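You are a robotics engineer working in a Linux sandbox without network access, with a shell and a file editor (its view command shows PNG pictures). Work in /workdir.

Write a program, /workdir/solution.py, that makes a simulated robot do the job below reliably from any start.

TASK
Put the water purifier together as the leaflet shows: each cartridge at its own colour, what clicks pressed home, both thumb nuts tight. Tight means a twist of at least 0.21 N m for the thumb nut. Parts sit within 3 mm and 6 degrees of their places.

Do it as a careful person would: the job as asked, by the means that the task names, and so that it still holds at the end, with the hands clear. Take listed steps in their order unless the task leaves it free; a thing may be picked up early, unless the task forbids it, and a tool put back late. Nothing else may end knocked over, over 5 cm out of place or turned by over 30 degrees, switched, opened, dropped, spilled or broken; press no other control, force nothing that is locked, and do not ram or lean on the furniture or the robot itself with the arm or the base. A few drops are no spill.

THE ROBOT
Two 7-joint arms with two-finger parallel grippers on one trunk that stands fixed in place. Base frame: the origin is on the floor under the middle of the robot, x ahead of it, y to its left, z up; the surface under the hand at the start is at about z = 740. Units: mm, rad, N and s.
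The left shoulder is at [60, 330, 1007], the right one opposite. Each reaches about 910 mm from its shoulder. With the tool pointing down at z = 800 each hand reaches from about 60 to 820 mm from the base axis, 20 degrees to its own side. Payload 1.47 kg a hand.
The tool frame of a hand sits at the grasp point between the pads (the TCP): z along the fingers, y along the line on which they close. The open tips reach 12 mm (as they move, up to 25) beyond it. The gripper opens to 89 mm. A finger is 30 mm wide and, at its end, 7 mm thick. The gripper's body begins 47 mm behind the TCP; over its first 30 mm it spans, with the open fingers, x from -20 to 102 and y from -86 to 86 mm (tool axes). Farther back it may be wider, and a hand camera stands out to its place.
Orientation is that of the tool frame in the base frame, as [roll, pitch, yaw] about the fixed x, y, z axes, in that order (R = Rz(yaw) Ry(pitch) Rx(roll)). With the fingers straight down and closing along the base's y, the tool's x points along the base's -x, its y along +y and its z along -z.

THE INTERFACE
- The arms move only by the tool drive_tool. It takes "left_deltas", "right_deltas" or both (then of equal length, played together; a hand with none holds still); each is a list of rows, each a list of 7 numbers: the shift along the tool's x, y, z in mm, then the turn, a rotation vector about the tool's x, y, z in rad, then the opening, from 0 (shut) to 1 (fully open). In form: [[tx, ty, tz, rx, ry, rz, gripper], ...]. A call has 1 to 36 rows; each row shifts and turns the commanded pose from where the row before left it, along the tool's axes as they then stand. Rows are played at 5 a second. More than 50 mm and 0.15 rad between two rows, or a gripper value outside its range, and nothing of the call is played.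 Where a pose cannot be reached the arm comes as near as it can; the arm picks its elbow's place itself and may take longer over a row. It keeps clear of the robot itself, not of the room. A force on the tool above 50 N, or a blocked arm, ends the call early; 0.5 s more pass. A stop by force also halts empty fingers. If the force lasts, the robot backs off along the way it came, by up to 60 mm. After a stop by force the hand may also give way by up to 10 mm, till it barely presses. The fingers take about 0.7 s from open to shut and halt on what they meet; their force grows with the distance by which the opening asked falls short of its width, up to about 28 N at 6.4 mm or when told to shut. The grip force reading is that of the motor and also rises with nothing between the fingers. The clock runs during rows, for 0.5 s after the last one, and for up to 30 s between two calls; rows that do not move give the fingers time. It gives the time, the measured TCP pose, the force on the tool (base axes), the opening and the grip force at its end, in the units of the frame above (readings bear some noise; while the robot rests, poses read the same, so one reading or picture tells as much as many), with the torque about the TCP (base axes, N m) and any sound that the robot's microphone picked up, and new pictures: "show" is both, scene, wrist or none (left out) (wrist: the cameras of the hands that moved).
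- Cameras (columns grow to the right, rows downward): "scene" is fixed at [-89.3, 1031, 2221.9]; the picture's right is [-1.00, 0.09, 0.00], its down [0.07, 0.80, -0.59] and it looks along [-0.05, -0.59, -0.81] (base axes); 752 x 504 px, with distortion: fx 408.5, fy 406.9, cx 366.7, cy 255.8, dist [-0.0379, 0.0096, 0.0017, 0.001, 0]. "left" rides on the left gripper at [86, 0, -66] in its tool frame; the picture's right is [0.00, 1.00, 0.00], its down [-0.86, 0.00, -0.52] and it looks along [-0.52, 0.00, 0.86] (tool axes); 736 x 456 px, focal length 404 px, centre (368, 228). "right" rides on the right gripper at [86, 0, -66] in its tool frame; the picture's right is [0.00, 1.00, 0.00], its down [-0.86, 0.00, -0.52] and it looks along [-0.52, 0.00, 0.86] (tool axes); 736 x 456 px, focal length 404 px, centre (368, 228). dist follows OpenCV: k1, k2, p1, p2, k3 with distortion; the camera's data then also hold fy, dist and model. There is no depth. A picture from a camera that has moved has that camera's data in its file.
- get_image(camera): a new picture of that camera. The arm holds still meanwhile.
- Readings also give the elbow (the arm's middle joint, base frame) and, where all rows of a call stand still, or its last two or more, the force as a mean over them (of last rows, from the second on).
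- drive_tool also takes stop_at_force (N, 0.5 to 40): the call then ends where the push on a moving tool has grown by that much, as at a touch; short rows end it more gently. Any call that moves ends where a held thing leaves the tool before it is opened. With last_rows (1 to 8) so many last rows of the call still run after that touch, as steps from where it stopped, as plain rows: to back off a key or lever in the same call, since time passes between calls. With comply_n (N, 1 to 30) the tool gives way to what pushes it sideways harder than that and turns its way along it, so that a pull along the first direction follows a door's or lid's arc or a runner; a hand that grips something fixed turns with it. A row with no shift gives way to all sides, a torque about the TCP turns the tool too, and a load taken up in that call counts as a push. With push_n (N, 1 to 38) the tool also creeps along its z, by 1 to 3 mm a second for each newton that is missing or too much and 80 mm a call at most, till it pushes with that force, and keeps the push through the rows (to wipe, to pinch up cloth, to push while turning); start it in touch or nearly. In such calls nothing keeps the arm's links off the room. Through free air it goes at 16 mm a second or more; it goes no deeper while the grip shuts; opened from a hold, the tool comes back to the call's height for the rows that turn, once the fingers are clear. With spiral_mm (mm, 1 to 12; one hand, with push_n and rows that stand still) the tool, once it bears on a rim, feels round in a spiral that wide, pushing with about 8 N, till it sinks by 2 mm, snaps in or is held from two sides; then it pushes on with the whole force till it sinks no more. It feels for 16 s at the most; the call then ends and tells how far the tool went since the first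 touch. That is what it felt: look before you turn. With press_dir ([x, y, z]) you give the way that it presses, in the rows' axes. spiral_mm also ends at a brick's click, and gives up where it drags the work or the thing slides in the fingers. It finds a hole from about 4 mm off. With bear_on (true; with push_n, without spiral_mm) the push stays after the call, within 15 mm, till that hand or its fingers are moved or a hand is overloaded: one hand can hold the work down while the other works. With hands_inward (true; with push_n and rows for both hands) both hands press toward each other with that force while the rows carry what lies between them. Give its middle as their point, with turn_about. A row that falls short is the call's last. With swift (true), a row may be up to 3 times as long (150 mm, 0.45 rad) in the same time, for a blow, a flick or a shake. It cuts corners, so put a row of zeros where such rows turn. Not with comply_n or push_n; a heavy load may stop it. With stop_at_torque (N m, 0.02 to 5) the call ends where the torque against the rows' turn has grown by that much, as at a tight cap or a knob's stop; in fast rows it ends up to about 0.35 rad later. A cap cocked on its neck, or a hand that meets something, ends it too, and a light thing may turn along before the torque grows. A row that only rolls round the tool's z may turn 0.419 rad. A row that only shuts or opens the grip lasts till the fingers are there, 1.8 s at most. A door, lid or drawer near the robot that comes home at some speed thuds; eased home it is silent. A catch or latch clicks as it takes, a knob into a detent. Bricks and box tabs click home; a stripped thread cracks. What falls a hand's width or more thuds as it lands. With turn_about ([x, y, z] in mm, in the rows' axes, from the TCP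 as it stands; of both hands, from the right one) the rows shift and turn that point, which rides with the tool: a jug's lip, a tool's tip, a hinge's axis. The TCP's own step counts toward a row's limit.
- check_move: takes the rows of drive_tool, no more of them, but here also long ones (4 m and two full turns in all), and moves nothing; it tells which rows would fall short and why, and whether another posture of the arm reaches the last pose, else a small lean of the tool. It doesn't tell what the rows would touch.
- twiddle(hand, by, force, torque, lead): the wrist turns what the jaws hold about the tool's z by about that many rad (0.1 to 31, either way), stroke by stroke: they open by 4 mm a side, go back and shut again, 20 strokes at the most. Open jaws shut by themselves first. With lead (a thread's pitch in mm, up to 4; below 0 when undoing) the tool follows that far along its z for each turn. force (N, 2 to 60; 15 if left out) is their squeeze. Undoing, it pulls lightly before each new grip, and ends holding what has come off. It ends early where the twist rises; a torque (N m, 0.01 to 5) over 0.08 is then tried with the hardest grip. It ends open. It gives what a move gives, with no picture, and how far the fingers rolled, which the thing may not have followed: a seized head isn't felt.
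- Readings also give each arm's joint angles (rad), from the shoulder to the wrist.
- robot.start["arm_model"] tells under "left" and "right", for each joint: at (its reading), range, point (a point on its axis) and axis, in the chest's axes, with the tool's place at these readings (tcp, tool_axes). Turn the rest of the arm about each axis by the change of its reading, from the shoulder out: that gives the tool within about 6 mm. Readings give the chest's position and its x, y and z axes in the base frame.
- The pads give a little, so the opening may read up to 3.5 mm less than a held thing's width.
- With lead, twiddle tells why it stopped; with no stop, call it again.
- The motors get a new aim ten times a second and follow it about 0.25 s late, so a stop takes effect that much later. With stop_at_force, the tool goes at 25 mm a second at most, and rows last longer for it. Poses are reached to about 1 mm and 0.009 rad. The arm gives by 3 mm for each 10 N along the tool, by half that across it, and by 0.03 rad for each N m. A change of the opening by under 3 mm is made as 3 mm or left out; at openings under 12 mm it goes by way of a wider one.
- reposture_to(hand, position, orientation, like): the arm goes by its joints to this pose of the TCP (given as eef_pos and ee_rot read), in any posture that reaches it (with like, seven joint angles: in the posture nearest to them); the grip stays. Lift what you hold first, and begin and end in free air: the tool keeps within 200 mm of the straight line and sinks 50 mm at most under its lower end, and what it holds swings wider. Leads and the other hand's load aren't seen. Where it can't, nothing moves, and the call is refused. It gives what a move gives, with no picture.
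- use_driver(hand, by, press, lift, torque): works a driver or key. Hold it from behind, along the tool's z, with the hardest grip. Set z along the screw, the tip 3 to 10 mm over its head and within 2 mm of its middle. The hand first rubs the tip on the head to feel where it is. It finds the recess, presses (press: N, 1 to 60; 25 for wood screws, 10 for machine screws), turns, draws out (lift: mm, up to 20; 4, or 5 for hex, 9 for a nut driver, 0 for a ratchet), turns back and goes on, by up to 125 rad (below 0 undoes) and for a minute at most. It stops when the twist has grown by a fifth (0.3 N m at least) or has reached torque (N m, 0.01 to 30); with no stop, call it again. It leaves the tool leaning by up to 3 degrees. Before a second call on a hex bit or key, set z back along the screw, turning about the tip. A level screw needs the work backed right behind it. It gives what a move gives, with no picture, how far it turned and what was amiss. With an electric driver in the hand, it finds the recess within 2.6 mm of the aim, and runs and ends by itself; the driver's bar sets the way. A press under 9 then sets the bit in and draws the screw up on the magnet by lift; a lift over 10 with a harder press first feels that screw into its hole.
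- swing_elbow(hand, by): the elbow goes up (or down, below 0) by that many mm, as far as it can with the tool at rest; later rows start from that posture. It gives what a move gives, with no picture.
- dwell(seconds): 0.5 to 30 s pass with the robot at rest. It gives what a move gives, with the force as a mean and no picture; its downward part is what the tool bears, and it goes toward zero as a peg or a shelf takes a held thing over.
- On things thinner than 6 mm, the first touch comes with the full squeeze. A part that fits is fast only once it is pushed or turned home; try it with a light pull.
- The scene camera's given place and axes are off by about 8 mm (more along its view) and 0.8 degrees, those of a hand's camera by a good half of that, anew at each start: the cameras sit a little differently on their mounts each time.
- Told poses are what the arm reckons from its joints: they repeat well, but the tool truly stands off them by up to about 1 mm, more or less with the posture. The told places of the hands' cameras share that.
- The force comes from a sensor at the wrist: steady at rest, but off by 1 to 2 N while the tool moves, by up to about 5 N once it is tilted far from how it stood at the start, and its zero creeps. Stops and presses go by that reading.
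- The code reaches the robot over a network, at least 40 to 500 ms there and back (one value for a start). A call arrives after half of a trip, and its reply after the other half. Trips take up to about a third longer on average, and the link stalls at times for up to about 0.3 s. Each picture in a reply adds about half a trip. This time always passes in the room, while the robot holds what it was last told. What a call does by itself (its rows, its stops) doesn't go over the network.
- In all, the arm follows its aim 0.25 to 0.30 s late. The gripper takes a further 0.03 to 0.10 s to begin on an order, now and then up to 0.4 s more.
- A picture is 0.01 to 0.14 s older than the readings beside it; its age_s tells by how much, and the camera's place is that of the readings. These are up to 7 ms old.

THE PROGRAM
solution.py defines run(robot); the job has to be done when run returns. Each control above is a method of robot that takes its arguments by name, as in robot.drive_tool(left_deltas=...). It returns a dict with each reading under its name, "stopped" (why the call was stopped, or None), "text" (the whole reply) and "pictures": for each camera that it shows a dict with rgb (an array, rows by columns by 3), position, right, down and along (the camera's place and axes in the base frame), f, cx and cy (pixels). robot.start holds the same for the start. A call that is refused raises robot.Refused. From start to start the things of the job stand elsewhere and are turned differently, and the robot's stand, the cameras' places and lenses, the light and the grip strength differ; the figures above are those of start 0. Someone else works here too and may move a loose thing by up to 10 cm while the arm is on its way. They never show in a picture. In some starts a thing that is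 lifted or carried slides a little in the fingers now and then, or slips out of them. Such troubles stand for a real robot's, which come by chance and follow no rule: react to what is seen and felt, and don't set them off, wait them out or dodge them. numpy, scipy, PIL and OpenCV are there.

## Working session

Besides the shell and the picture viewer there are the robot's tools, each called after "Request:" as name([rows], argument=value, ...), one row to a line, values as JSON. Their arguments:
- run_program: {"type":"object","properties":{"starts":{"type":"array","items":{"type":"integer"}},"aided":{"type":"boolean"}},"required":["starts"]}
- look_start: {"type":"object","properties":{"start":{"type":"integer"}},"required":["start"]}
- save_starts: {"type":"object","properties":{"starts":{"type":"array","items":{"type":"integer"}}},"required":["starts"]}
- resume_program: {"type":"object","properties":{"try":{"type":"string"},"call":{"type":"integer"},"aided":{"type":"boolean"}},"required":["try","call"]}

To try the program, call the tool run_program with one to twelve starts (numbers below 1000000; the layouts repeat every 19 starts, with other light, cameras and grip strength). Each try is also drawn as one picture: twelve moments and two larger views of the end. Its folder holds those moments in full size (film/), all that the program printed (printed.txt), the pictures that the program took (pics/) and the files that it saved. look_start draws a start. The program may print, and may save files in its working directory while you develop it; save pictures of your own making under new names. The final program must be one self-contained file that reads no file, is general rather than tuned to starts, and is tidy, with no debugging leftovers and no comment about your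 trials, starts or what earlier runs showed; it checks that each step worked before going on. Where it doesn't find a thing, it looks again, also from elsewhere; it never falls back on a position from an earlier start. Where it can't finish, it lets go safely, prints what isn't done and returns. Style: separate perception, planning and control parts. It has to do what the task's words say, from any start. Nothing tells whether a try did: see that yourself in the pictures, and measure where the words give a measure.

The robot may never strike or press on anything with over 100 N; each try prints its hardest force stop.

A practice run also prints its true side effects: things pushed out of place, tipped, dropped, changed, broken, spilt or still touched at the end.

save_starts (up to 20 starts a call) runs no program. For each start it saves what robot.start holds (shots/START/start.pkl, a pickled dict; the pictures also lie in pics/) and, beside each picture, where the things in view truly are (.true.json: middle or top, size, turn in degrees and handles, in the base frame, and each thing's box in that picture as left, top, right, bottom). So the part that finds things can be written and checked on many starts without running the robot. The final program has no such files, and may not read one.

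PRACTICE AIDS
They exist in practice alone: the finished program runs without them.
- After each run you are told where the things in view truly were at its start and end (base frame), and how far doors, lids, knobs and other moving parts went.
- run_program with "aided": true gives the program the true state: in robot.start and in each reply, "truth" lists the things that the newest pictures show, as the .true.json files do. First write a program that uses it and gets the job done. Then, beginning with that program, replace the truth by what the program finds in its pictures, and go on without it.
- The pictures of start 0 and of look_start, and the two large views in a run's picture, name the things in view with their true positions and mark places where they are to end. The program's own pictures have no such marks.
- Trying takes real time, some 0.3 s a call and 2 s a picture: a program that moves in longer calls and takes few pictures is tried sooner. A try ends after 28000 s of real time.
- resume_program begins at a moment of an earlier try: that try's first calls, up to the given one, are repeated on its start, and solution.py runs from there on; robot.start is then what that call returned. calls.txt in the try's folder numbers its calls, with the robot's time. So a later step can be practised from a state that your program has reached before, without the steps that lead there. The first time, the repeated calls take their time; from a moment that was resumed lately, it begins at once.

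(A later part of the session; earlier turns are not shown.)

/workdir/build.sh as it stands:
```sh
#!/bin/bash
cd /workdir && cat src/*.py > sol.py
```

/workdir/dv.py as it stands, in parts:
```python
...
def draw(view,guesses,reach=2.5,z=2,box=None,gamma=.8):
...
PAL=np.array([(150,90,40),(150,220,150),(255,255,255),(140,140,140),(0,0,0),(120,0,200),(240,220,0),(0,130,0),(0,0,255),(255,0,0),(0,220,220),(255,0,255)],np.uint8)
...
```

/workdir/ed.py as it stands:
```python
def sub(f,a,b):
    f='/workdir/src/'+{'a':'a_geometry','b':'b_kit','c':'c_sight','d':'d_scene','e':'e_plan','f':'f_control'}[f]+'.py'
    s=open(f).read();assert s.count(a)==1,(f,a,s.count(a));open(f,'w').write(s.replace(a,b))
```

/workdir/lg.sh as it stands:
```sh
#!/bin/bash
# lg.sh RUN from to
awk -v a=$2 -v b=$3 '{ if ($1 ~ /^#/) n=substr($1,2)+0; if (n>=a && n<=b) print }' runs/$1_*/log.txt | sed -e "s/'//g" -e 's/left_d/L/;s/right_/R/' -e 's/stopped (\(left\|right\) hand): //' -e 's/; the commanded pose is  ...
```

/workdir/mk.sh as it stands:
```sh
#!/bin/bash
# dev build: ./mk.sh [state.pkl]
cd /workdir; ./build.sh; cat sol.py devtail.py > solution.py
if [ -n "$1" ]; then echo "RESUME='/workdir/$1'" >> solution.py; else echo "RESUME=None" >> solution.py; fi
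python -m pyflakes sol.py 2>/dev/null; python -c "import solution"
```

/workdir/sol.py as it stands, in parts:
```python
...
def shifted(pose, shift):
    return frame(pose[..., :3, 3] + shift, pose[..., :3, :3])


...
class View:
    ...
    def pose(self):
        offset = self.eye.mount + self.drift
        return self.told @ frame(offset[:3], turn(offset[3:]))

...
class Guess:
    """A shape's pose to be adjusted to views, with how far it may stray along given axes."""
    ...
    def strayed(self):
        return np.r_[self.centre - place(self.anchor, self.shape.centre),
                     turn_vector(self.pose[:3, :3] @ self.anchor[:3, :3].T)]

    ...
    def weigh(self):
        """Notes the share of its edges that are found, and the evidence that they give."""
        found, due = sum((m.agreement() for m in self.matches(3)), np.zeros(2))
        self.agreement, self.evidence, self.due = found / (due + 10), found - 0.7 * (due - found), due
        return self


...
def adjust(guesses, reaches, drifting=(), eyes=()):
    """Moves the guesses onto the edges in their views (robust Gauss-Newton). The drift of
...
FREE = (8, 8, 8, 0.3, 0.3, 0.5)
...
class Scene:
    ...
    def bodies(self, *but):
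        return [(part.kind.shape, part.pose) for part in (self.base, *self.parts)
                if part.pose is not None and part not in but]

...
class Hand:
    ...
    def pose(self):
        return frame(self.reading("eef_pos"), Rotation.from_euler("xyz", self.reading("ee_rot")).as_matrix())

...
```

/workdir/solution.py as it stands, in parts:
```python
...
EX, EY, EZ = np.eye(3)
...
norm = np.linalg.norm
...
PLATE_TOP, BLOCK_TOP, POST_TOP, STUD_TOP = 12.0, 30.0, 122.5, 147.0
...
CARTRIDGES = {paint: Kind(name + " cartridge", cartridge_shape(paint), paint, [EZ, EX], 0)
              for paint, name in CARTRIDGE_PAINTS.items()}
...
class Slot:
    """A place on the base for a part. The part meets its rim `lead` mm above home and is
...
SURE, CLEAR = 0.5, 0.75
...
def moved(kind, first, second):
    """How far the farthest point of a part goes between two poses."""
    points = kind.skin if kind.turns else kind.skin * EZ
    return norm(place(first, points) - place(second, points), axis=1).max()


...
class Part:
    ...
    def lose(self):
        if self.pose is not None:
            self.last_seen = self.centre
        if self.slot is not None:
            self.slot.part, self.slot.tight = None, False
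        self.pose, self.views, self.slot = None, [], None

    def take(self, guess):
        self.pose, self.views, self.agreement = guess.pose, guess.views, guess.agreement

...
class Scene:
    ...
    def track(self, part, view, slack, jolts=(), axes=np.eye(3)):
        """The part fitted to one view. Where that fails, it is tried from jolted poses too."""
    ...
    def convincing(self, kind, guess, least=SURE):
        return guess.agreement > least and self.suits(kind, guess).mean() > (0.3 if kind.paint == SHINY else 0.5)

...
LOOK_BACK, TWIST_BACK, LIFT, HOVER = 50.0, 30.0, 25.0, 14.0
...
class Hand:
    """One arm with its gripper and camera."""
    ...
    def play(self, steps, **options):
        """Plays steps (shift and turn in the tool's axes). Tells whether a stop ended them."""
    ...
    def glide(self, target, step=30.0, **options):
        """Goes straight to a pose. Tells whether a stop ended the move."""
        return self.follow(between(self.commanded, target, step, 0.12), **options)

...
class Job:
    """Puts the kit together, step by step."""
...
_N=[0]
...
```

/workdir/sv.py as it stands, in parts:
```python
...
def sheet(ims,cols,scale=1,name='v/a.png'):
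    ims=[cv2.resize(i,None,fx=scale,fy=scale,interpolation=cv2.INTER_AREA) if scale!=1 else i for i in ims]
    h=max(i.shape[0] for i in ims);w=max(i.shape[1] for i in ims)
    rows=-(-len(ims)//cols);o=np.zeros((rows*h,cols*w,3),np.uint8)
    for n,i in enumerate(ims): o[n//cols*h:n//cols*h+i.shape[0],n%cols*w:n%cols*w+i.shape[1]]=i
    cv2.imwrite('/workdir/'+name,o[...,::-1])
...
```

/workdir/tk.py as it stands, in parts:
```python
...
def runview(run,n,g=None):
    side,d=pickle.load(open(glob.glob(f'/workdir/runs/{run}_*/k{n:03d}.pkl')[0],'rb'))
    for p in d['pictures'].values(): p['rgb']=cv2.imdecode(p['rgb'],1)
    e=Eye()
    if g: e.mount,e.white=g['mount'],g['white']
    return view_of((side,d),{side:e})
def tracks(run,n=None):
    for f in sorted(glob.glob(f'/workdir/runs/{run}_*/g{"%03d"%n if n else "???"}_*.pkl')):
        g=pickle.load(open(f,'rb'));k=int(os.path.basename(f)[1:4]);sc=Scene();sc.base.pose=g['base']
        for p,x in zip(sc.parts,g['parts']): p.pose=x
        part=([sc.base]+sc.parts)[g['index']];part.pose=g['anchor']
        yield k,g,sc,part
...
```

```bash
cd /workdir && sed -n '158,175p;226,268p' runs/022_*/log.txt > /tmp/x; cat > /tmp/f.sh <<'E'
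sed -e "s/'//g" -e 's/left_d/L/;s/right_/R/' -e 's/stopped (\(left\|right\) hand): //' -e 's/; the commanded pose.*\(heard[^]]*\)/ \1/' -e 's/; the commanded pose.*//' -e 's/the force on the tool changed by as much as was asked/FORCE/' -e 's/ q  \[\]//;s/ \[\]$//' -e 's/\.0\b//g' -e 's/, /,/g' -e 's/ (\(left\|right\) hand)//' | cut -c1-${1:-200}
E
cp /tmp/f.sh f.sh; chmod +x f.sh; bash f.sh < /tmp/x
```

```text
MOVE red cartridge right goal cost 0+0+0 lean 0 0 from [400.44  20.23 790.84] to [645.16 -25.41 761.42]
  #103 t226.1 drive {R: 1x[0,0,0,0,0,0,0.73]} -> [280,-449.7,1079.6] F [0.6,-0.2,-0.2] Tz 0 w 64.8
     route [[369,-55,849],[280,450,1080]] cpu 0.1
  #104 t227 drive {L: 1x[-0.63,-0.38,-25.36,-0,-0,-0,0.62]} -> [369.2,-54.5,849.5] F [-2.8,-1.7,1.5] Tz -0.26 w 55.2
  #105 t231.2 repos {positi: [280,450,1080],like: [-0.5,-0.78,-0,2.36,-0,1.56,-0.5]} -> [279.9,449.5,1080] F [-0.3,0.3,0] Tz 0 w 55.2 q [-0.48,-0.78,-0,2.36,-0.01,1.56,-0.49]
     route [[280,-450,1080],[400,20,869]] cpu 0.1
  #106 t233.8 repos {positi: [400.43,20.16,869.5],like: [0.8,0.18,-0,2.12,0,0.84,0.93]} -> [400.1,20.7,868.9] F [0.1,-0.2,0] Tz 0.01 w 64.8 q [0.78,0.18,0.02,2.11,-0,0.84,0.94]
  #107 t234.7 drive {R: 1x[0,0,0,0,0,0,0.73],show: wrist} -> [400.3,20.4,869.2] F [0.3,0,0] Tz 0.01 w 64.8
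     track red cartridge agree 0.96 due 1384 shift [ 0.3  -0.07 -0.28] turn [-0.08  0.06 -1.32] at [400.75  20.17 790.57]
  #108 t238 drive {R: 13x[0.03,-0.01,3.87,-0,-0,0,0.73],stop_a: 6} -> [400.5,20.3,818.8] F [0.4,0.1,0.1] Tz 0 w 64.8
  #109 t239.8 drive {R: 1x[0,0,0,0,0,0,0]} -> [400.4,20.3,818.9] F [0.1,-0.2,0.2] Tz 0 w 45.2
  #110 t241.4 drive {R: 5x[-0,0,-5,0,0,0,0],stop_a: 12} -> [400.6,20.5,843.9] F [0,0,-1.6] Tz -0.01 w 45.2
  #111 t242.2 drive {R: 1x[0,0,0,0,0,0,0],show: wrist} -> [400.5,20.4,843.5] F [0.1,0,-1.6] Tz -0.01 w 45.2
     track red cartridge agree 0.86 due 1317 shift [ 0.28  0.47 -0.69] turn [ 0.05 -0.08 -0.15] at [401.03  19.86 815.85]
     route [[400,21,844],[583,-58,981]] cpu 0.1
  #112 t244.6 repos {positi: [582.8,-58.41,981.47],like: [0.48,0.4,-0,1.47,0,1.27,-1.35]} -> [490.3,1.6,903.8] F [0.6,-1.6,1] Tz 0 w 0 q [0.63,0.3,0.03,1.85,-0.01,0.99,-0.04] [the held thing left the 
Mishap: the held thing left the tool
  #113 t245.6 drive {R: 1x[0,0,0,0,0,0,0.11]} -> [488.5,2.6,902.3] F [0.2,0,-0.4] Tz 0 w 10
  #147 t312.9 drive {R: 1x[0,0,0,0,0,0,0]} -> [399.8,20.3,819.3] F [-0.3,-0.4,2.6] Tz 0 w 46
  #148 t314.5 drive {R: 5x[-0,0,-5,0,0,0,0],stop_a: 12} -> [400.1,20.5,843.6] F [0.2,-0.3,-1.8] Tz 0 w 46
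  #149 t315.4 drive {R: 1x[0,0,0,0,0,0,0],show: wrist} -> [400,20.4,843.2] F [0.2,-0.4,-1.8] Tz 0 w 46
     track red cartridge agree 0.85 due 1374 shift [ 0.02  0.55 -0.52] turn [-0.03 -0.43  0.13] at [400.36  19.85 814.76]
     route [[400,20,844],[646,-25,992]] cpu 0.1
  #150 t317.9 repos {positi: [645.87,-24.96,992.26],like: [0.48,0.76,-0,0.88,-0,1.51,2.31]} -> [645.7,-24.6,992.1] F [0.1,0,-1.8] Tz 0 w 46 q [0.48,0.76,0,0.87,-0.01,1.52,2.32]
  #151 t319.7 drive {R: 6x[-0.17,-0,20,0,0,0,0]} -> [646.2,-25,872.8] F [0.2,0,-1.2] Tz 0.01 w 46
  #152 t320.6 drive {R: 1x[0,0,0,0,0,0,0],show: wrist} -> [645.7,-24.8,872.2] F [-0.1,0,-1.6] Tz 0 w 46
     track red cartridge agree 0.72 due 1278 shift [ 0.28 -1.02  0.3 ] turn [-0.16  0.05  0.04] at [645.94 -25.81 843.47]
     track base agree 0.97 due 3215 shift [ 0.23 -0.11 -0.56] turn [-0.06 -0.15  0.08] at [609.04  64.58 823.1 ]
  #153 t322.3 drive {R: 3x[-0.13,0.31,3.41,0,-0,-0,0]} -> [645,-24.2,861.7] F [0.2,-0.1,-1.5] Tz -0.01 w 46
  #154 t324.5 drive {R: 13x[-0.01,0,1.91,0,0,0,0],stop_a: 5,comply: 3} -> [645.2,-24.1,852.3] F [0.1,-0.2,-0.3] Tz 0 w 46 q  ["stopped in row 9: FORCE
  #155 t326.7 drive {R: 8x[-0.03,0.02,3.56,0,0,0,0],stop_a: 28,comply: 3} -> [645.8,-22.4,840.5] F [-4.8,-1.8,20.8] Tz 0 w 46 q  [heard: snap]
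  #156 t327.5 drive {R: 1x[0.01,-0.05,-6.24,0,0,0,0]} -> [645.7,-22.5,840.5] F [-0.3,0.9,12.4] Tz -0.03 w 46
  #157 t328.3 drive {R: 1x[0,-0.04,-3.72,0,0,0,0]} -> [645.6,-22.5,840.5] F [-0.2,1.3,7.9] Tz 0.02 w 46
  #158 t329.2 drive {R: 1x[0,-0.03,-2.37,0,0,0,0]} -> [645.6,-22.6,840.5] F [1.9,2.6,4.6] Tz -0.03 w 46
  #159 t331 drive {R: 1x[0,0,0,0,0,0,0.63]} -> [645.6,-22.7,840.5] F [0.2,0,0] Tz 0.02 w 56
  #160 t332.6 drive {R: 4x[0,0,-12.5,0,0,0,0.63]} -> [643.5,-24.2,886.5] F [0.1,-0.1,0.2] Tz 0 w 56
  #161 t333.4 drive {R: 1x[0,0,0,0,0,0,0.63],show: wrist} -> [643.5,-24.2,885.5] F [0.2,0,-0.1] Tz 0 w 56
     track base agree 0.96 due 2851 shift [ 0.13 -0.16  0.18] turn [ 0.04 -0.01  0.  ] at [609.17  64.42 823.28]
     track red cartridge agree 0.81 due 1173 shift [-0.12  0.47  3.56] turn [ 1.54 -1.   -0.22] at [645.59 -25.12 815.12]
CHECK red cartridge clicked True fitted False
MOVE red cartridge right goal cost 0+0+0 lean 2 2 from [645.59 -25.12 815.12] to [646.57 -23.83 764.75]
     route [[643,-24,910],[643,-28,944]] cpu 0.1
  #162 t335 drive {R: 1x[0.51,0.11,-23.72,-0,0,-0,0.63]} -> [644,-24.7,909.3] F [0.4,-0.2,-0.1] Tz -0.01 w 56
  #163 t336.1 repos {positi: [643.1,-28.41,943.71],like: [0.47,0.67,-0,1.17,0.01,1.27,2.57]} -> [643.4,-28.1,944.5] F [0,-0.2,-0.2] Tz 0 w 56 q [0.51,0.67,-0.06,1.17,0.05,1.27,2.55]
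  #164 t337.4 drive {R: 3x[0,-0,16.67,0,0,0,0.63]} -> [644.1,-27.1,894.1] F [0.4,0,0] Tz 0.01 w 56
  #165 t338.4 drive {R: 1x[0,0,0,0,0,0,0.73]} -> [644.4,-27.1,893.8] F [0.1,-0.1,-0.2] Tz 0 w 64
  #166 t339.2 drive {R: 1x[0,0,0,0,0,0,0.73],show: wrist} -> [644.4,-27.1,893.8] F [0,0.1,-0.3] Tz -0.01 w 64
     track red cartridge agree 0.83 due 1154 shift [-0.7   0.13  0.12] turn [ 0.06 -0.62 -0.54] at [644.9  -25.   815.24]
  #167 t342.6 drive {R: 13x[0.06,0.1,3.84,0,-0,0,0.73],stop_a: 6} -> [644,-25.5,844.5] F [0,-0.2,-0.1] Tz 0 w 64
  #168 t344.2 drive {R: 1x[0,0,0,0,0,0,0]} -> [644,-25.6,844.5] F [0.3,0,0.1] Tz -0.05 w 45.6
  #169 t345.6 drive {R: 3x[-0.28,-0.49,-0.14,-0.01,0.01,-0.09,0]} -> [645.2,-25,844.7] F [0.6,1.7,-0.1] Tz -0.2 w 45.6
  #170 t347.4 drive {R: 6x[-0,0.01,3.68,0,0,0,0],stop_a: 34,comply: 3} -> [647.6,-25.2,844.5] F [-2.9,-2,24.9] Tz 0.07 w 45.6
  #171 t348.2 drive {R: 1x[0.12,0.24,-7.47,0,0,0,0]} -> [647.4,-25.3,844.4] F [1.3,-0.4,15.7] Tz 0.08 w 45.6
  #172 t349.1 drive {R: 1x[0.09,0.15,-4.71,0,0,0,0]} -> [647.4,-25.4,844.4] F [3,1.1,9.4] Tz 0.05 w 45.6
  #173 t349.9 drive {R: 1x[0.06,0.09,-2.82,0,0,0,0]} -> [647.2,-25.7,844.4] F [4.8,2.1,5.1] Tz 0.05 w 45.6
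  #174 t351.4 drive {R: 1x[0,0,0,0,0,0,0.62]} -> [647.3,-25.9,844.5] F [0,-0.1,0] Tz 0.02 w 56
  #175 t352.8 drive {R: 4x[0,0,-12.5,0,0,0,0.62]} -> [645.5,-25.3,887.6] F [0,-0.4,-0.4] Tz -0.01 w 56
  #176 t353.6 drive {R: 1x[0,0,0,0,0,0,0.62],show: wrist} -> [645.5,-24.9,887.6] F [0.1,0.1,-0.6] Tz 0 w 56
     track base agree 0.95 due 2823 shift [0.14 0.08 0.01] turn [-0.   -0.03 -0.03] at [609.3   64.5  823.28]
     track red cartridge agree 0.81 due 1083 shift [ 0.95 -0.04  3.81] turn [ 2.31  0.68 -0.13] at [646.75 -25.57 815.39]
CHECK red cartridge clicked False fitted False
```

```bash
cd /workdir && cat > t10.py <<'E'
from tk import *
ims=[]
run=sys.argv[1]
for k in map(int,sys.argv[2:]):
    for _,g,sc,part in tracks(run,k):
        if part is sc.base: continue
        v=runview(run,k,g)
        for pose in (g['anchor'],g['pose']):
            G=Guess(part.kind.shape,pose,[v],sc.bodies(part),FREE).weigh();print(k,G.agreement,G.evidence,G.due)
            ims.append(draw(v,[G],z=3,reach=3,box=520))
sheet(ims,2 if len(ims)<5 else 4,1 if len(ims)<5 else .75)
E
python t10.py 022 161
```

```text
161 0.579297403731417 275.5964461957106 933.0870006596225
161 0.8130540005499626 814.3085805873561 1173.4041093442468
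```

View /workdir/v/a.png

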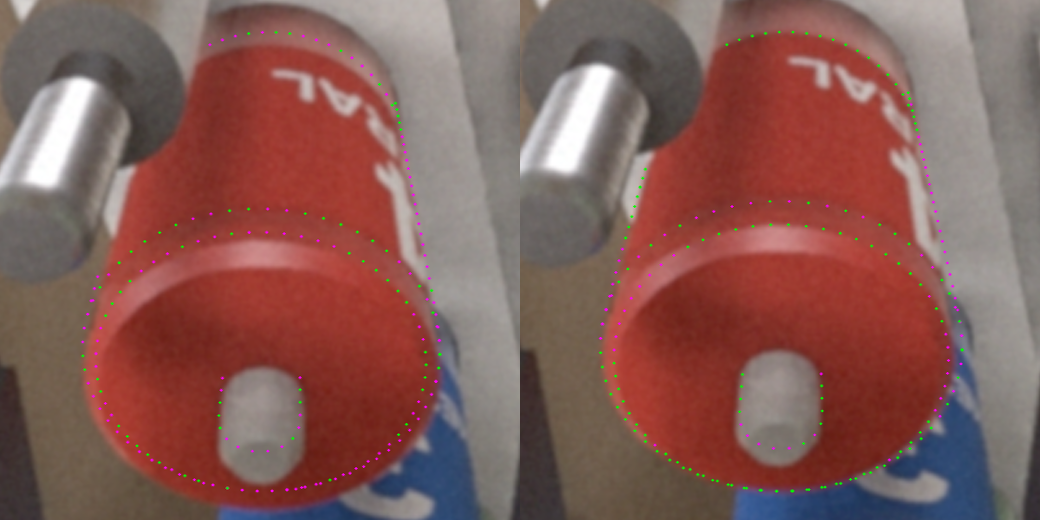

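```bash
cd /workdir && grep -B2 "^CHECK" runs/022_*/log.txt | grep "track" | head -8 | bash f.sh; cat > t11.py <<'E'
from tk import *
run=sys.argv[1];rng=np.random.default_rng(0)
for k in map(int,sys.argv[2:]):
    for _,g,sc,part in tracks(run,k):
        if part is sc.base: continue
        v=runview(run,k,g);R=[]
        for i in range(30):
            G=Guess(part.kind.shape,part.pose,[v],sc.bodies(part),(2,2,5,.03,.03,.02));G.pose=shifted(G.pose,rng.normal(0,1.5,3));adjust([G],(5,3.5,3,2.5));G.weigh();R.append((G.evidence,G.agreement,G.strayed()))
        for e,a,s in sorted(R,key=lambda r:-r[0])[::4]: print(k,round(e),round(a,2),s[:3],np.degrees(s[3:5]))
E
python t11.py 022 161
```

```text
     track base agree 0.98 due 4664 shift [0.23 0.06 0.19] turn [-0.    0.02 -0.  ] at [608.69  64.43 823.49]
     track blue cartridge agree 0.88 due 1336 shift [1.32 0.26 0.97] turn [-0.28  1.75  0.  ] at [646.49  34.67 812.53]
     track base agree 0.93 due 2124 shift [ 0.03 -0.08  0.06] turn [ 0.02 -0.03  0.01] at [608.66  64.36 823.33]
     track green cartridge agree 0.95 due 1188 shift [-0.13 -0.06  0.52] turn [0.02 0.11 0.1 ] at [645.03  94.28 811.9 ]
     track base agree 0.84 due 2283 shift [0.29 0.27 0.07] turn [-0.04  0.06 -0.02] at [608.81  64.69 823.67]
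     track yellow cartridge agree 0.78 due 1168 shift [ 0.02 -0.21  0.4 ] turn [-0.11 -0.02  0.14] at [645.42 154.43 812.06]
     track base agree 0.96 due 2851 shift [ 0.13 -0.16  0.18] turn [ 0.04 -0.01  0.  ] at [609.17  64.42 823.28]
     track red cartridge agree 0.81 due 1173 shift [-0.12  0.47  3.56] turn [ 1.54 -1.   -0.22] at [645.59 -25.12 815.12]
161 1075 0.92 [0.64 1.99 0.97] [-2.12  0.33]
161 811 0.8 [-0.15  0.53  3.52] [ 1.39 -1.23]
161 722 0.76 [-1.02 -3.63  6.73] [-0.8  -0.37]
161 670 0.75 [0.16 0.59 3.3 ] [1.6 0.2]
161 607 0.71 [-1.67 -1.17  4.26] [0.01 0.45]
161 381 0.63 [ 1.99 -1.53  1.77] [-1.38 -2.68]
161 331 0.59 [-1.28 -0.61 -0.31] [-0.41  0.47]
161 141 0.49 [-3.12 -0.72 -0.55] [-0.05  0.03]
```

```bash
cd /workdir && python - <<'E'
from ed import sub
sub('d','''        """The part fitted to one view. Where that fails, it is tried from jolted poses too."""
        others, best, most = self.bodies(part), None, -np.inf
        starts = [(np.zeros(6), 7), (np.zeros(6), 14), *[(jolt, 14) for jolt in jolts]]
        for jolt, reach in starts:
            guess''','''        """The part fitted to one view. Unless that is clear, it is tried from nudged and
        from jolted poses too. Of two fits that are as good, the nearer one is taken."""
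        others, best, most = self.bodies(part), None, -np.inf
        nudges = 2 * np.r_[np.eye(6)[:3], -np.eye(6)[:3]]
        for jolt, reach, enough in [(np.zeros(6), 7, 1), *[(nudge, 5, 0.9) for nudge in nudges],
                                    *[(jolt, 14, CLEAR + 0.05) for jolt in (np.zeros(6), *jolts)]]:
            if best is not None and best.agreement > enough:
                break
            guess''')
sub('d','''                best, most = guess, merit
            if best.agreement > CLEAR + 0.05:
                break
''','''                best, most = guess, merit
''')
sub('f','''        hand.glide(shifted(hand.commanded, -depth * EZ), 4, stop_at_force=force, comply_n=3)''','''        hand.glide(shifted(hand.commanded, -depth * EZ), 2, stop_at_force=force, comply_n=3)''')
sub('f','''depth = hand.pose[2, 3] - home[2, 3] + 0.3 * force + 8''','''depth = hand.pose[2, 3] - home[2, 3] + 0.8 * force + 4''')
sub('f','''        jolts = [np.array([0, 0, z, 0, 0, 0]) for z in (5, 10, 16)]
        guess = scene.track(part, view, (0.5, 0.5, 5, 0.03, 0.03, 0.02), jolts)
        amiss = moved(part.kind, part.pose, guess.pose)
        if not scene.convincing(part.kind, guess, 0.4):
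            part.lose()
        elif amiss < (4 if clicked or slot.thread else 2.5) and (clicked or not slot.clicks or slot.pressed):
            slot.part, part.slot = part, slot
        else:
            part.take(guess)
''','''        jolts = [np.array([0, 0, z, 0, 0, 0]) for z in (5, 10, 16)]
        guess = scene.track(part, view, (1, 1, 3, 0.03, 0.03, 0.02), jolts)
        if not scene.convincing(part.kind, guess, 0.4):
            part.lose()
            return
        part.take(guess)
        amiss = guess.strayed()
        near = norm(amiss[:3]) < (4 if clicked or slot.thread else 2.5) and norm(amiss[3:5]) < 0.08
        if near and (clicked or not slot.clicks or slot.pressed):
            slot.part, part.slot = part, slot
''')
sub('f','''if hand.glide(shifted(hand.commanded, LIFT * EZ), 5, stop_at_force=12):''','''if hand.glide(shifted(hand.commanded, LIFT * EZ), 5, stop_at_force=7):''')
sub('b','Slot(CARTRIDGES[paint], (0, y, PLATE_TOP), 18, 28,','Slot(CARTRIDGES[paint], (0, y, PLATE_TOP), 18, 30,')
sub('b','11, 28, clicks','11, 30, clicks');sub('b','12, 28, guides','12, 30, guides');sub('b','14, 28, clicks','14, 30, clicks')
E
ls runs/022_*/ | grep '^s' | tr '\n' ' '
./mk.sh runs/022_start25/s141.pkl; cat >> solution.py <<'E'
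def _ease(self):
    for _ in range(2): self.play(np.zeros((5,6)),comply_n=1.5)
Hand.ease=_ease
_open=Job.open_slots
Job.open_slots=lambda self:[] if _N[0]>215 else _open(self)
E
```

```text
s026.pkl s046.pkl s065.pkl s084.pkl s102.pkl s113.pkl s121.pkl s140.pkl s161.pkl s176.pkl s181.pkl s184.pkl s196.pkl s211.pkl s216.pkl s221.pkl s240.pkl s250.pkl s258.pkl s266.pkl s274.pkl s282.pkl s290.pkl s298.pkl s306.pkl solution.py 
```

```bash
cd /workdir && sed -i 's/s141.pkl/s140.pkl/' solution.py && tail -8 solution.py
```

```text
    L=open('log.txt').read().split('\n')
    print('\n'.join([l[:130] for l in L if l and not l.startswith((' ','MOVE','CHECK','TIGHT'))][-12:]),'cpu',round(_time.process_time()))
RESUME='/workdir/runs/022_start25/s140.pkl'
def _ease(self):
    for _ in range(2): self.play(np.zeros((5,6)),comply_n=1.5)
Hand.ease=_ease
_open=Job.open_slots
Job.open_slots=lambda self:[] if _N[0]>215 else _open(self)
```

Request:
resume_program(try="022_start25", call=140)

```text
start 25: the program ran to its end; ended at 472 s after 93 calls; force stops 0; side effects: none; picture: runs/023_start25/film.png
truly, at the start (base frame, mm): clamp bar middle [755.0, 65.0, 764.0], turned -90.0 degrees; drip grid middle [524.0, -266.0, 759.0], turned 117.0 degrees; sediment cartridge middle [695.0, 385.0, 799.0], turned -90.0 degrees; carbon cartridge middle [605.0, 300.0, 799.0], turned -90.0 degrees; membrane cartridge middle [605.0, 385.0, 799.0], turned -90.0 degrees; mineral cartridge middle [694.0, 273.0, 772.0], turned -27.0 degrees; link piece middle [772.0, -308.0, 759.0], turned 146.0 degrees; link piece middle [712.0, -210.0, 759.0], turned -12.0 degrees; thumb nut middle [434.0, 231.0, 747.0], turned -161.0 degrees; thumb nut middle [539.0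, 335.0, 756.0], turned 46.0 degrees; spout middle [605.0, -250.0, 800.0], turned -90.0 degrees; flow knob middle [666.0, -316.0, 760.0], turned -95.0 degrees; purifier base middle [609.0, 65.0, 823.0], turned -90.0 degrees; brown purifier board middle [655.0, 65.0, 751.0], turned -90.0 degrees
truly, at the end (base frame, mm): clamp bar middle [645.0, 64.0, 875.0], turned -90.0 degrees; drip grid middle [524.0, -266.0, 759.0], turned 117.0 degrees; sediment cartridge middle [646.0, 155.0, 812.0], turned 125.0 degrees; carbon cartridge middle [644.0, 94.0, 812.0], turned 78.0 degrees; membrane cartridge middle [646.0, 35.0, 812.0], turned -26.0 degrees; mineral cartridge middle [646.0, -25.0, 812.0], turned 97.0 degrees; link piece middle [645.0, 5.0, 861.0], turned -90.0 degrees; link piece middle [645.0, 124.0, 863.0], turned 87.0 degrees; thumb nut middle [434.0, 231.0, 747.0], turned -161.0 degrees; thumb nut middle [539.0, 335.0, 756.0], turned 46.0 degrees
 cpu 10
```

```bash
cd /workdir && ./lg.sh 023 152 233 400 | grep -v route | bash f.sh 165
```

```text
  #152 t322.6 drive {R: 1x[0,0,0,0,0,0,0],show: wrist} -> [646.2,-24.6,871.9] F [0.2,-0.1,-1.5] Tz 0 w 46
     track red cartridge agree 0.72 due 1255 shift [-0.42 -0.66  0.26] turn [-0.13  0.05 -0.04] at [646.13 -25.66 843.63]
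     track base agree 0.95 due 3224 shift [ 0.32 -0.05 -0.36] turn [-0.06 -0.12  0.08] at [609.12  64.63 823.31]
  #153 t324.3 drive {R: 2x[0.03,0.2,4.89,0,-0,0,0]} -> [646.3,-24.6,862.4] F [0.2,-0.1,-1.3] Tz 0 w 46
  #154 t326.6 drive {R: 13x[-0.02,0.02,1.93,-0,0,0,0],stop_a: 5,comply: 3} -> [645.8,-24,851.6] F [-0.2,0,-0.1] Tz 0.01 w 46 q  ["stopped in row 9: FORCE
  #155 t331.3 drive {R: 20x[-0.01,-0.01,1.98,0,0,0,0],stop_a: 30,comply: 3} -> [645.8,-24.1,839.6] F [-2.9,-0.5,2.6] Tz -0.02 w 46 q  [heard: snap,"stopped in row 20
  #156 t332.9 drive {R: 5x[0,0,0,0,0,0,0],comply: 1.5} -> [645.8,-24.1,839.6] F [-2.8,-0.5,1.9] Tz -0.02 w 46
  #157 t334.6 drive {R: 5x[0,0,0,0,0,0,0],comply: 1.5} -> [645.9,-24.1,839.7] F [-2.8,-0.6,1.4] Tz 0 w 46
  #158 t335.6 drive {R: 1x[0,0,0,0,0,0,0.63]} -> [646.3,-24.5,838.9] F [0.2,0.1,0.2] Tz -0.02 w 56
  #159 t337.1 drive {R: 4x[0,-0,-12.5,0,0,0,0.63]} -> [645.7,-24.5,889.1] F [-0.1,-0.1,-0.1] Tz 0 w 56
  #160 t337.9 drive {R: 1x[0,0,0,0,0,0,0.63],show: wrist} -> [645.8,-24.2,888.9] F [0,0,0.1] Tz -0.01 w 56
     track base agree 0.97 due 2816 shift [ 0.22 -0.   -0.03] turn [ 0.04 -0.02 -0.  ] at [609.34  64.63 823.28]
     track red cartridge agree 0.95 due 1152 shift [0.52 0.07 0.29] turn [-0.07 -0.14 -0.02] at [646.4  -25.31 811.87]
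CHECK red cartridge clicked True fitted True
MOVE link right goal cost 0+0+0.4 lean 10 10 from [ 772.27 -308.25  758.92] to [645.8    4.68 851.13]
  #161 t340.1 drive {R: 1x[0,0,0,0,0,0,0.47]} -> [645.8,-24.2,889] F [0,0,0.3] Tz -0.01 w 41.2
  #162 t341.8 drive {R: 4x[0.15,-0.21,-29.77,-0,0,0,0.47]} -> [647,-25.6,1007.7] F [0.2,0,-0.3] Tz 0 w 41.2
  #163 t347.9 repos {positi: [765.54,-303.59,828.36],like: [0.07,0.87,-0,1.19,-0.13,0.95,-2.4]} -> [765.5,-303.5,828.1] F [0.1,0.1,-0.2] Tz 0 w 41.2 q [0.04,0.87,0.0
  #164 t348.7 drive {R: 1x[0,0,0,0,0,0,0.47],show: wrist} -> [765.4,-303.5,828.2] F [0.1,-0.1,-0.1] Tz 0 w 41.2
     track link agree 0.90 due 507 shift [ 0.22 -0.59  0.22] turn [ 0.05 -0.16  0.16] at [ 772.49 -308.84  759.14]
  #165 t352 drive {R: 13x[-0.03,-0.04,3.84,-0,-0,-0,0.47],stop_a: 6} -> [773,-308.2,779.7] F [0.3,0,-0.1] Tz 0.01 w 41.2
  #166 t353 drive {R: 1x[0,0,0,0,0,0,0]} -> [773,-308.2,779.6] F [0.4,-0.1,-0.2] Tz 0 w 24
  #167 t354.7 drive {R: 5x[-0.88,0.01,-4.92,0,0,0,0],stop_a: 7} -> [772.7,-308.5,805.1] F [0.2,-0.2,-0.9] Tz 0.01 w 24
  #168 t355.5 drive {R: 1x[0,0,0,0,0,0,0],show: wrist} -> [772.6,-308.5,804.8] F [0,0,-0.8] Tz 0.01 w 24
     track link agree 0.91 due 482 shift [-0.24 -0.14  0.59] turn [ 0.21 -0.34  0.06] at [ 772.75 -308.68  783.8 ]
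  #169 reposture_to REFUSED it found no way there; nothing moved
  #170 t363.8 drive {R: 36x[-8.24,-2.52,-4.51,0,-0.01,0.09,0]} -> [689,-47.6,985.3] F [0,-0.5,-0.3] Tz 0.01 w 24
  #171 t366.2 drive {R: 8x[-7.58,4.85,-4.08,-0,-0.01,0.09,0]} -> [646.7,5.6,1026.8] F [-0.1,-0.2,0] Tz 0 w 24
  #172 t368 drive {R: 6x[3.38,0.02,19.7,0,-0,0,0]} -> [646.2,4.9,906.2] F [0.2,0,0] Tz 0.01 w 24
  #173 t368.8 drive {R: 1x[0,0,0,0,0,0,0],show: wrist} -> [646.2,4.6,905.8] F [0.2,0,-0.3] Tz 0.01 w 24
     track link agree 0.89 due 483 shift [ 0.8  -0.08 -0.57] turn [-0.04  0.22  0.07] at [646.39   3.7  885.23]
     track base agree 0.93 due 2339 shift [-0.03 -0.17  0.11] turn [ 0.08 -0.02 -0.05] at [609.31  64.46 823.39]
  #174 t370.3 drive {R: 3x[0.43,0.12,3.34,0,-0,-0,0]} -> [646.1,5.2,896.8] F [0.2,-0.1,-0.4] Tz 0.01 w 24
  #175 t373.1 drive {R: 10x[0.31,0.02,1.77,-0,0,0,0],stop_a: 5,comply: 3} -> [646,5.5,883] F [-0.4,0.2,0.7] Tz 0.01 w 24 q  ["stopped in row 10: FORCE
  #176 t376.8 drive {R: 15x[0.34,-0,1.92,0,0,0,0],stop_a: 30,comply: 3} -> [645.4,5.5,881.9] F [-3.3,-0.4,2.1] Tz -0.01 w 24 q  [heard: snap,"stopped in row 15: FORC
  #177 t378.4 drive {R: 5x[0,0,0,0,0,0,0],comply: 1.5} -> [645.4,5.5,881.9] F [-3.1,-0.5,1.8] Tz -0.02 w 24
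  #178 t380.1 drive {R: 5x[0,0,0,0,0,0,0],comply: 1.5} -> [645.5,5.5,881.9] F [-2.8,-0.3,1.5] Tz -0.01 w 24
  #179 t381.1 drive {R: 1x[0,0,0,0,0,0,0.38]} -> [645.5,5.4,881.7] F [0.1,-0.2,0.2] Tz 0.01 w 34
  #180 t382.5 drive {R: 4x[0,0,-12.5,0,0,0,0.38]} -> [645.9,-3.5,930.5] F [0,-0.1,-0.1] Tz 0.01 w 34
  #181 t383.4 drive {R: 1x[0,0,0,0,0,0,0.38],show: wrist} -> [645.9,-3.4,930.1] F [0.2,-0.2,-0.3] Tz 0.02 w 34
     track base agree 0.93 due 2578 shift [ 0.17  0.23 -0.05] turn [-0.03  0.02  0.03] at [609.47  64.69 823.34]
     track link agree 0.92 due 508 shift [ 0.04 -0.42  1.08] turn [-0.97 -0.21 -0.05] at [645.93   4.28 862.22]
CHECK link clicked True fitted True
MOVE link right goal cost 0+0.2+1.1 lean 20 20 from [ 711.9  -209.82  759.06] to [645.93 124.7  851.08]
  #182 t385.3 drive {R: 3x[-3.18,-0.24,-26.18,-0,-0,-0,0.38]} -> [645.7,-8.2,1008.7] F [0.1,-0.1,-0.3] Tz 0.01 w 34
  #183 t387.4 repos {positi: [695.85,-206.17,827.73],like: [0.24,0.57,-0.03,1.78,-0.29,0.49,0.67]} -> [695.4,-206.1,827.4] F [0.1,0.1,-0.2] Tz -0.01 w 34 q [0.24,0.5
  #184 t388.4 drive {R: 1x[0,0,0,0,0,0,0.47]} -> [695.4,-206,827.5] F [0.1,0.2,-0.3] Tz -0.02 w 41.2
  #185 t389.3 drive {R: 1x[0,0,0,0,0,0,0.47],show: wrist} -> [695.5,-206,827.5] F [0.3,-0.2,-0.3] Tz 0 w 41.2
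     track link agree 0.60 due 537 shift [ 0.45 -0.51  0.17] turn [0.09 0.35 0.81] at [ 712.35 -210.33  759.23]
  #186 t392.7 drive {R: 13x[0.08,0.05,3.85,0,-0,-0,0.47],stop_a: 6} -> [713.9,-209.8,780.7] F [0.1,0,-0.1] Tz 0 w 41.2
  #187 t393.9 drive {R: 1x[0,0,0,0,0,0,0]} -> [713.8,-209.8,780.6] F [0,0.2,-0.2] Tz -0.01 w 24
  #188 t395.5 drive {R: 5x[1.68,-0,-4.71,0,0,0,0],stop_a: 7} -> [713.6,-210.3,805.1] F [0.1,0,-0.8] Tz -0.01 w 24
  #189 t396.3 drive {R: 1x[0,0,0,0,0,0,0],show: wrist} -> [713.8,-210.3,805.3] F [0.1,-0.2,-0.9] Tz 0.01 w 24
     track link agree 0.91 due 292 shift [0.23 0.28 0.12] turn [0.3  0.59 0.02] at [ 712.64 -210.38  783.89]
  #190 t397.9 drive {R: 3x[9.01,0.05,-24.93,-0,-0,-0,0]} -> [714.7,-210.4,884.8] F [0.5,0,-0.6] Tz -0.01 w 24
  #191 t400.6 repos {positi: [645.48,125.86,957.48],like: [0.58,0.96,-0,0.7,0.29,1.29,-1.05]} -> [645,125.7,957.7] F [-0.1,-0.6,-0.2] Tz 0 w 24 q [0.56,0.96,0.05,0.7
  #192 t401.8 drive {R: 3x[-5.53,-0.11,15.72,0,0,0,0]} -> [645.9,126.1,908.5] F [0.3,-0.2,0.2] Tz 0.02 w 24
  #193 t402.6 drive {R: 1x[0,0,0,0,0,0,0],show: wrist} -> [645.4,125.8,907.6] F [0.3,-0.1,-0.2] Tz 0.02 w 24
     track link agree 0.50 due 381 shift [-3.08  0.3  -0.66] turn [ 0.05 -0.46  0.08] at [646.03 121.48 885.8 ]
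     track base agree 0.90 due 1673 shift [-0.05 -0.18  0.02] turn [ 0.05  0.04 -0.02] at [609.43  64.51 823.36]
  #194 t404.2 drive {R: 1x[1.21,-0.47,4.47,-0,0.01,-0,0]} -> [645,128.3,904.6] F [0,-0.3,0] Tz 0 w 24
  #195 t405 drive {R: 1x[0,0,0,0,0,0,0],show: wrist} -> [644.7,128.2,904.3] F [0.4,-0.4,0] Tz 0.02 w 24
     track link agree 0.67 due 270 shift [-0.57 -0.2  -0.2 ] turn [-0.09 -0.54 -0.13] at [645.17 123.46 882.47]
     track base agree 0.90 due 1670 shift [-0.02  0.19 -0.02] turn [0.02 0.02 0.  ] at [609.41  64.7  823.33]
  #196 t406.5 drive {R: 2x[-0.76,0.13,3,0,0,0,0]} -> [645.4,129.3,897.3] F [-0.1,-0.1,0] Tz 0 w 24
  #197 t408.1 drive {R: 9x[-0.7,-0.01,1.85,0,0,0,0],stop_a: 5,comply: 3} -> [645.4,129.4,894.1] F [0.1,-0.4,1.4] Tz 0.01 w 24 q  ["stopped in row 6: FORCE
  #198 t413.8 drive {R: 3x[0,0,0,0,0,0,0],push_n: 10,spiral: 3,press_: [-0.35,-0,0.94]} -> [645.2,126,883.9] F [0.1,-0.3,2.1] Tz 0.04 w 24 q  [the right tool went si
  #199 t415.4 drive {R: 5x[0,0,0,0,0,0,0],comply: 1.5} -> [645.2,126.1,883.9] F [0.1,-0.5,0.8] Tz 0.02 w 24
  #200 t417.1 drive {R: 5x[0,0,0,0,0,0,0],comply: 1.5} -> [645.3,126.1,883.9] F [0.1,-0.5,0.6] Tz 0.01 w 24
  #201 t420.7 drive {R: 15x[-0.66,-0.01,1.81,0,0,0,0],stop_a: 30,comply: 3} -> [645.3,126,882] F [-1.1,-1,26] Tz 0.03 w 24 q  [heard: snap]
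  #202 t422.3 drive {R: 5x[0,0,0,0,0,0,0],comply: 1.5} -> [645.3,126,882] F [-1.6,-1.2,25.9] Tz 0.01 w 24
  #203 t423.9 drive {R: 5x[0,0,0,0,0,0,0],comply: 1.5} -> [645.3,126,882] F [-1.6,-1.5,25.8] Tz 0 w 24
  #204 t425.4 drive {R: 1x[0,0,0,0,0,0,0.38]} -> [646,126.3,881.7] F [0.1,-0.2,-0.1] Tz 0.01 w 34.4
  #205 t427 drive {R: 4x[0,0,-12.5,0,0,0,0.38]} -> [641.4,105.7,901.7] F [0.4,-0.3,0.1] Tz 0.01 w 34.4 q  [heard: pop]
  #206 t427.8 drive {R: 1x[0,0,0,0,0,0,0.38],show: wrist} -> [641.5,105.8,901.4] F [0.1,-0.3,0.3] Tz 0 w 34.4
     track base agree 0.91 due 1958 shift [ 0.14 -0.26  0.13] turn [-0.03  0.05  0.03] at [609.55  64.44 823.46]
     track link agree 0.91 due 649 shift [-0.6  -0.33  1.11] turn [-1.07 -0.12 -3.1 ] at [645.44 124.11 862.28]
CHECK link clicked True fitted True
MOVE bar left goal cost 1.7+0.1+0.3 lean 14 11 from [755.12  64.48 763.76] to [646.05  64.44 871.66]
  #207 t429.5 drive {L: 1x[0,0,0,0,0,0,0.44]} -> [280,449.8,1080] F [-0.3,0.5,0.4] Tz -0.01 w 38.8
  #208 t430.6 drive {R: 1x[0.19,0.22,-24.38,0,0,0,0.38]} -> [642.2,98.2,925.6] F [0.2,-0.1,0.3] Tz 0.02 w 34.4
  #209 t433.2 repos {positi: [280,-450,1080],like: [-0.5,-0.78,-0,2.36,0,1.56,-0.5]} -> [279.7,-450,1080.3] F [0.2,-0.2,-0.1] Tz 0.01 w 34.4 q [-0.49,-0.78,-0.01,2.3
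  #210 t436.7 repos {positi: [735.14,81.26,882.16],like: [0.32,0.8,0,1.19,0.13,0.94,-1.33]} -> [735.3,82.2,882.5] F [0.4,0.9,0.7] Tz -0.04 w 38.8 q [0.32,0.8,0,1.18,
  #211 t438.1 drive {L: 3x[0,0,16.67,0,0,0,0.44]} -> [743.5,72.8,833.9] F [0.4,1.1,0.7] Tz -0.05 w 38.8
  #212 t439.7 drive {L: 1x[0,0,0,0,0,0,0.44],show: wrist} -> [743.8,72.6,833.6] F [0.4,0.9,0.5] Tz -0.05 w 38.8
     track bar agree 0.99 due 842 shift [ 0.04  0.05 -0.5 ] turn [0.48 0.94 0.11] at [755.16  64.53 763.26]
  #213 t443 drive {L: 13x[0.04,-0.08,3.89,-0,-0,-0,0.44],stop_a: 6} -> [752.6,63.5,784.4] F [0.2,0.9,0.3] Tz -0.02 w 38.8
  #214 t444.1 drive {L: 1x[0,0,0,0,0,0,0]} -> [752.8,63.5,784.3] F [0.5,1,0.8] Tz -0.04 w 26.4
  #215 t445.7 drive {L: 5x[0.81,-0.78,-4.87,0,0,0,0],stop_a: 7} -> [752.5,63.8,810.1] F [0.4,1.1,-0.6] Tz -0.05 w 26.4
  #216 t446.5 drive {L: 1x[0,0,0,0,0,0,0],show: wrist} -> [752.5,63.8,809.9] F [0.3,0.9,-0.7] Tz -0.04 w 26.4
     track bar agree 0.98 due 646 shift [-0.49 -0.84  1.41] turn [-0.18 -0.32 -0.28] at [756.04  65.17 787.56]
  #217 t448.4 drive {L: 1x[3.14,-3.88,-23.83,-0,-0,0,0]} -> [752.6,64.9,833] F [0.2,0.9,-0.6] Tz -0.04 w 26.4
  #218 t449.9 repos {positi: [643.93,63.49,985.7],like: [0.38,0.47,0,1.4,0.15,1.12,-1.25]} -> [643.8,63.1,985.1] F [0.3,1,-0.8] Tz -0.04 w 26.4 q [0.35,0.47,0.05,1.4
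  #219 t451.1 drive {L: 3x[-2.97,1.52,16.33,0,0,0,0]} -> [644,63.4,936.2] F [0.2,0.7,-0.3] Tz -0.03 w 26.4
  #220 t452.8 drive {L: 1x[0,0,0,0,0,0,0],show: wrist} -> [643.8,63.3,935.3] F [0.2,0.9,-0.7] Tz -0.02 w 26.4
     track bar agree 0.98 due 649 shift [-0.38  0.11  1.36] turn [-0.17  1.31  0.2 ] at [646.02  64.4  911.35]
     track base agree 0.99 due 1777 shift [-0.56  0.07  0.02] turn [-0.02  0.04 -0.01] at [608.99  64.51 823.49]
  #221 t453.8 drive {L: 1x[0.08,0.85,2.76,0,-0.02,-0,0]} -> [643.8,63.3,933.1] F [0.2,0.9,-0.8] Tz -0.02 w 26.4
  #222 t454.8 drive {L: 1x[0,0,0,0,0,0,0],show: wrist} -> [643.7,63.2,933.4] F [0.2,1,-0.9] Tz -0.02 w 26.4
     track bar agree 0.98 due 650 shift [ 0.07 -0.23 -0.25] turn [-0.02  1.36  0.17] at [646.12  64.7  909.75]
     track base agree 0.99 due 1744 shift [ 0.26 -0.32  0.13] turn [-0.02  0.03 -0.  ] at [609.25  64.19 823.62]
  #223 t455.8 drive {L: 1x[0.92,0.04,0.36,-0,-0.02,-0,0]} -> [644.3,62.2,933.1] F [0.3,0.9,-0.8] Tz -0.03 w 26.4
  #224 t456.6 drive {L: 1x[0,0,0,0,0,0,0],show: wrist} -> [643.4,62.2,932.8] F [0.1,0.7,-0.6] Tz -0.02 w 26.4
     track bar agree 0.98 due 649 shift [ 0.02  0.01 -0.1 ] turn [ 0.02 -0.22 -0.04] at [645.76  64.32 909.3 ]
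     track base agree 0.99 due 1747 shift [-0.2  -0.1  -0.12] turn [-0.02 -0.01  0.01] at [609.06  64.09 823.49]
  #225 t457.7 drive {L: 2x[-0.42,0.5,3.08,-0,0,0,0]} -> [643.1,62.2,926] F [0.2,0.8,-0.8] Tz -0.02 w 26.4
  #226 t461.6 drive {L: 16x[-0.27,0.18,1.93,0,0,0,0],stop_a: 5,comply: 3} -> [643.5,61.9,896.6] F [0,1.3,1] Tz -0.02 w 26.4
  #227 t462.9 drive {L: 4x[-0.25,0.17,1.79,0,0,0,0],stop_a: 6,comply: 3} -> [643.1,61.9,896.3] F [0.4,0.7,1.5] Tz -0.05 w 26.4 q  ["stopped in row 4: FORCE
  #228 t464.6 drive {L: 5x[0,0,0,0,0,0,0],comply: 1.5} -> [643.2,61.9,896.4] F [-0.1,1,1.2] Tz -0.02 w 26.4
  #229 t466.2 drive {L: 5x[0,0,0,0,0,0,0],comply: 1.5} -> [643.3,61.9,896.4] F [0.1,0.6,0.9] Tz -0.03 w 26.4
  #230 t467.2 drive {L: 1x[0,0,0,0,0,0,0.41]} -> [643.3,61.9,896.3] F [0.1,1,0.7] Tz -0.04 w 36.9
  #231 t468.7 drive {L: 4x[-0,0,-12.5,0,0,0,0.41]} -> [638.8,69.5,945.2] F [0,0.6,0.2] Tz -0.02 w 36.9
  #232 t469.5 drive {L: 1x[0,0,0,0,0,0,0.41],show: wrist} -> [638.7,69.4,945.1] F [0,0.9,0.5] Tz -0.02 w 36.9
     track base agree 0.98 due 2149 shift [ 0.15  0.13 -0.12] turn [ 0.01  0.01 -0.01] at [609.21  64.22 823.37]
     track bar agree 0.99 due 840 shift [-0.3  -0.   -1.15] turn [0.28 0.05 0.14] at [645.48  64.24 873.37]
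CHECK bar clicked False fitted True
  #233 t471.9 repos {positi: [280,450,1080],like: [-0.5,-0.78,0,2.36,0,1.56,-0.5]} -> [279.7,449.6,1080.1] F [-0.2,0.7,0.4] Tz 0 w 36.9 q [-0.49,-0.78,-0.01,2.36,-0,
```

```bash
cd /workdir && python tk.py 023 185 189 193 206
```

```text
(no output)
```

View /workdir/v/a.png

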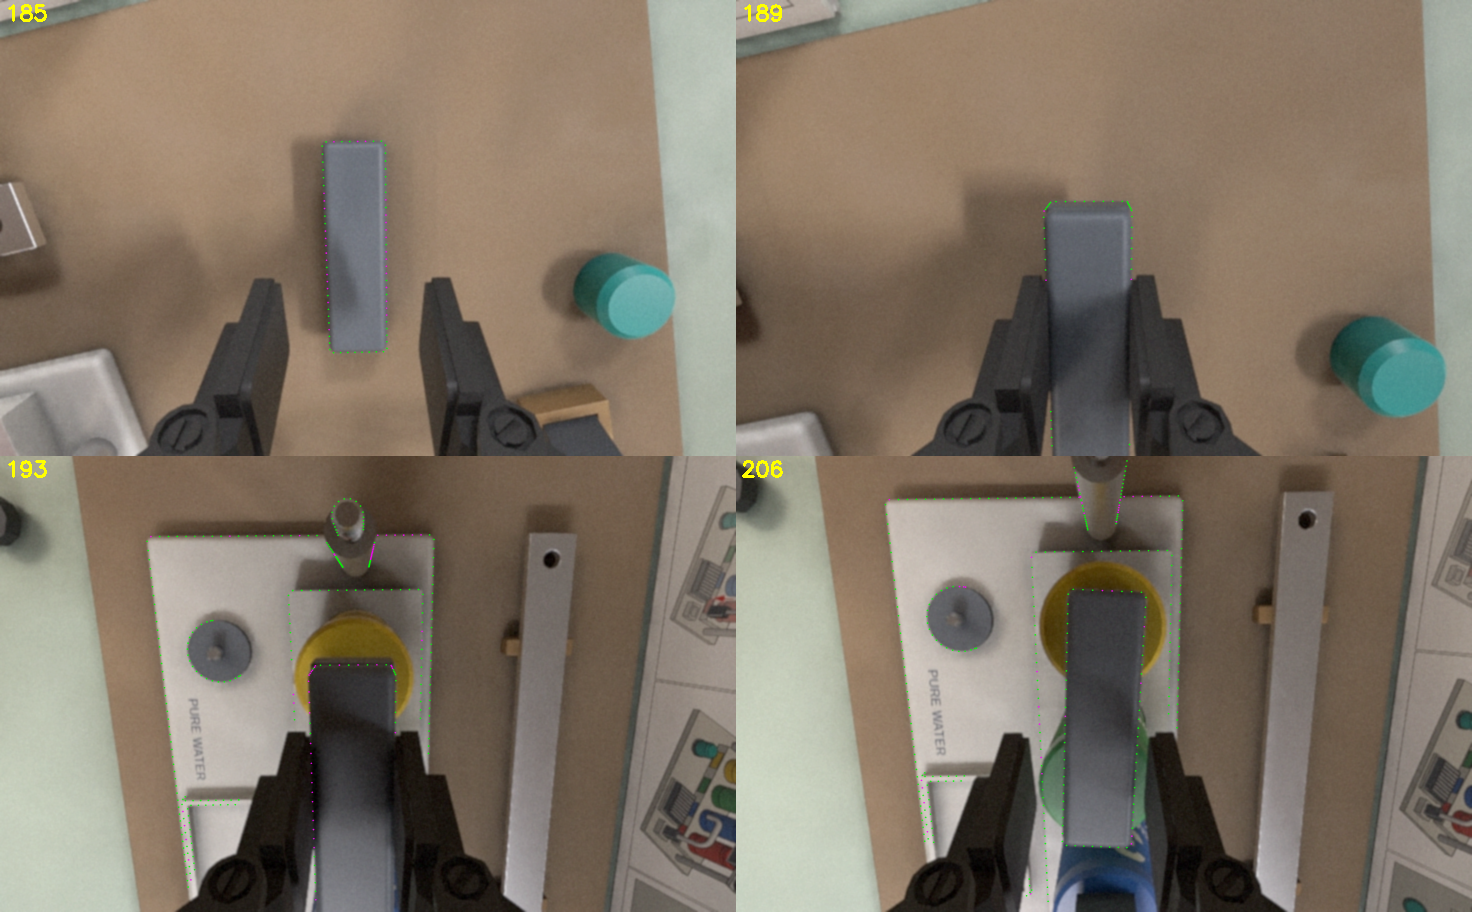

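```bash
cd /workdir && cat > t12.py <<'E'
from tk import *
run=sys.argv[1];ims=[]
for k in map(int,sys.argv[2:]):
    for _,g,sc,part in tracks(run,k):
        if part is sc.base: continue
        v=runview(run,k,g);G=Guess(part.kind.shape,g['anchor'],[v],sc.bodies(part),FREE).weigh()
        a=draw(v,[G],z=3,reach=3,box=600,gamma=.55);v.image=PAL[v.paints];ims+=[a,draw(v,[G],z=3,reach=3,box=600)]
sheet(ims,2)
E
python t12.py 023 193
```

```text
(no output)
```

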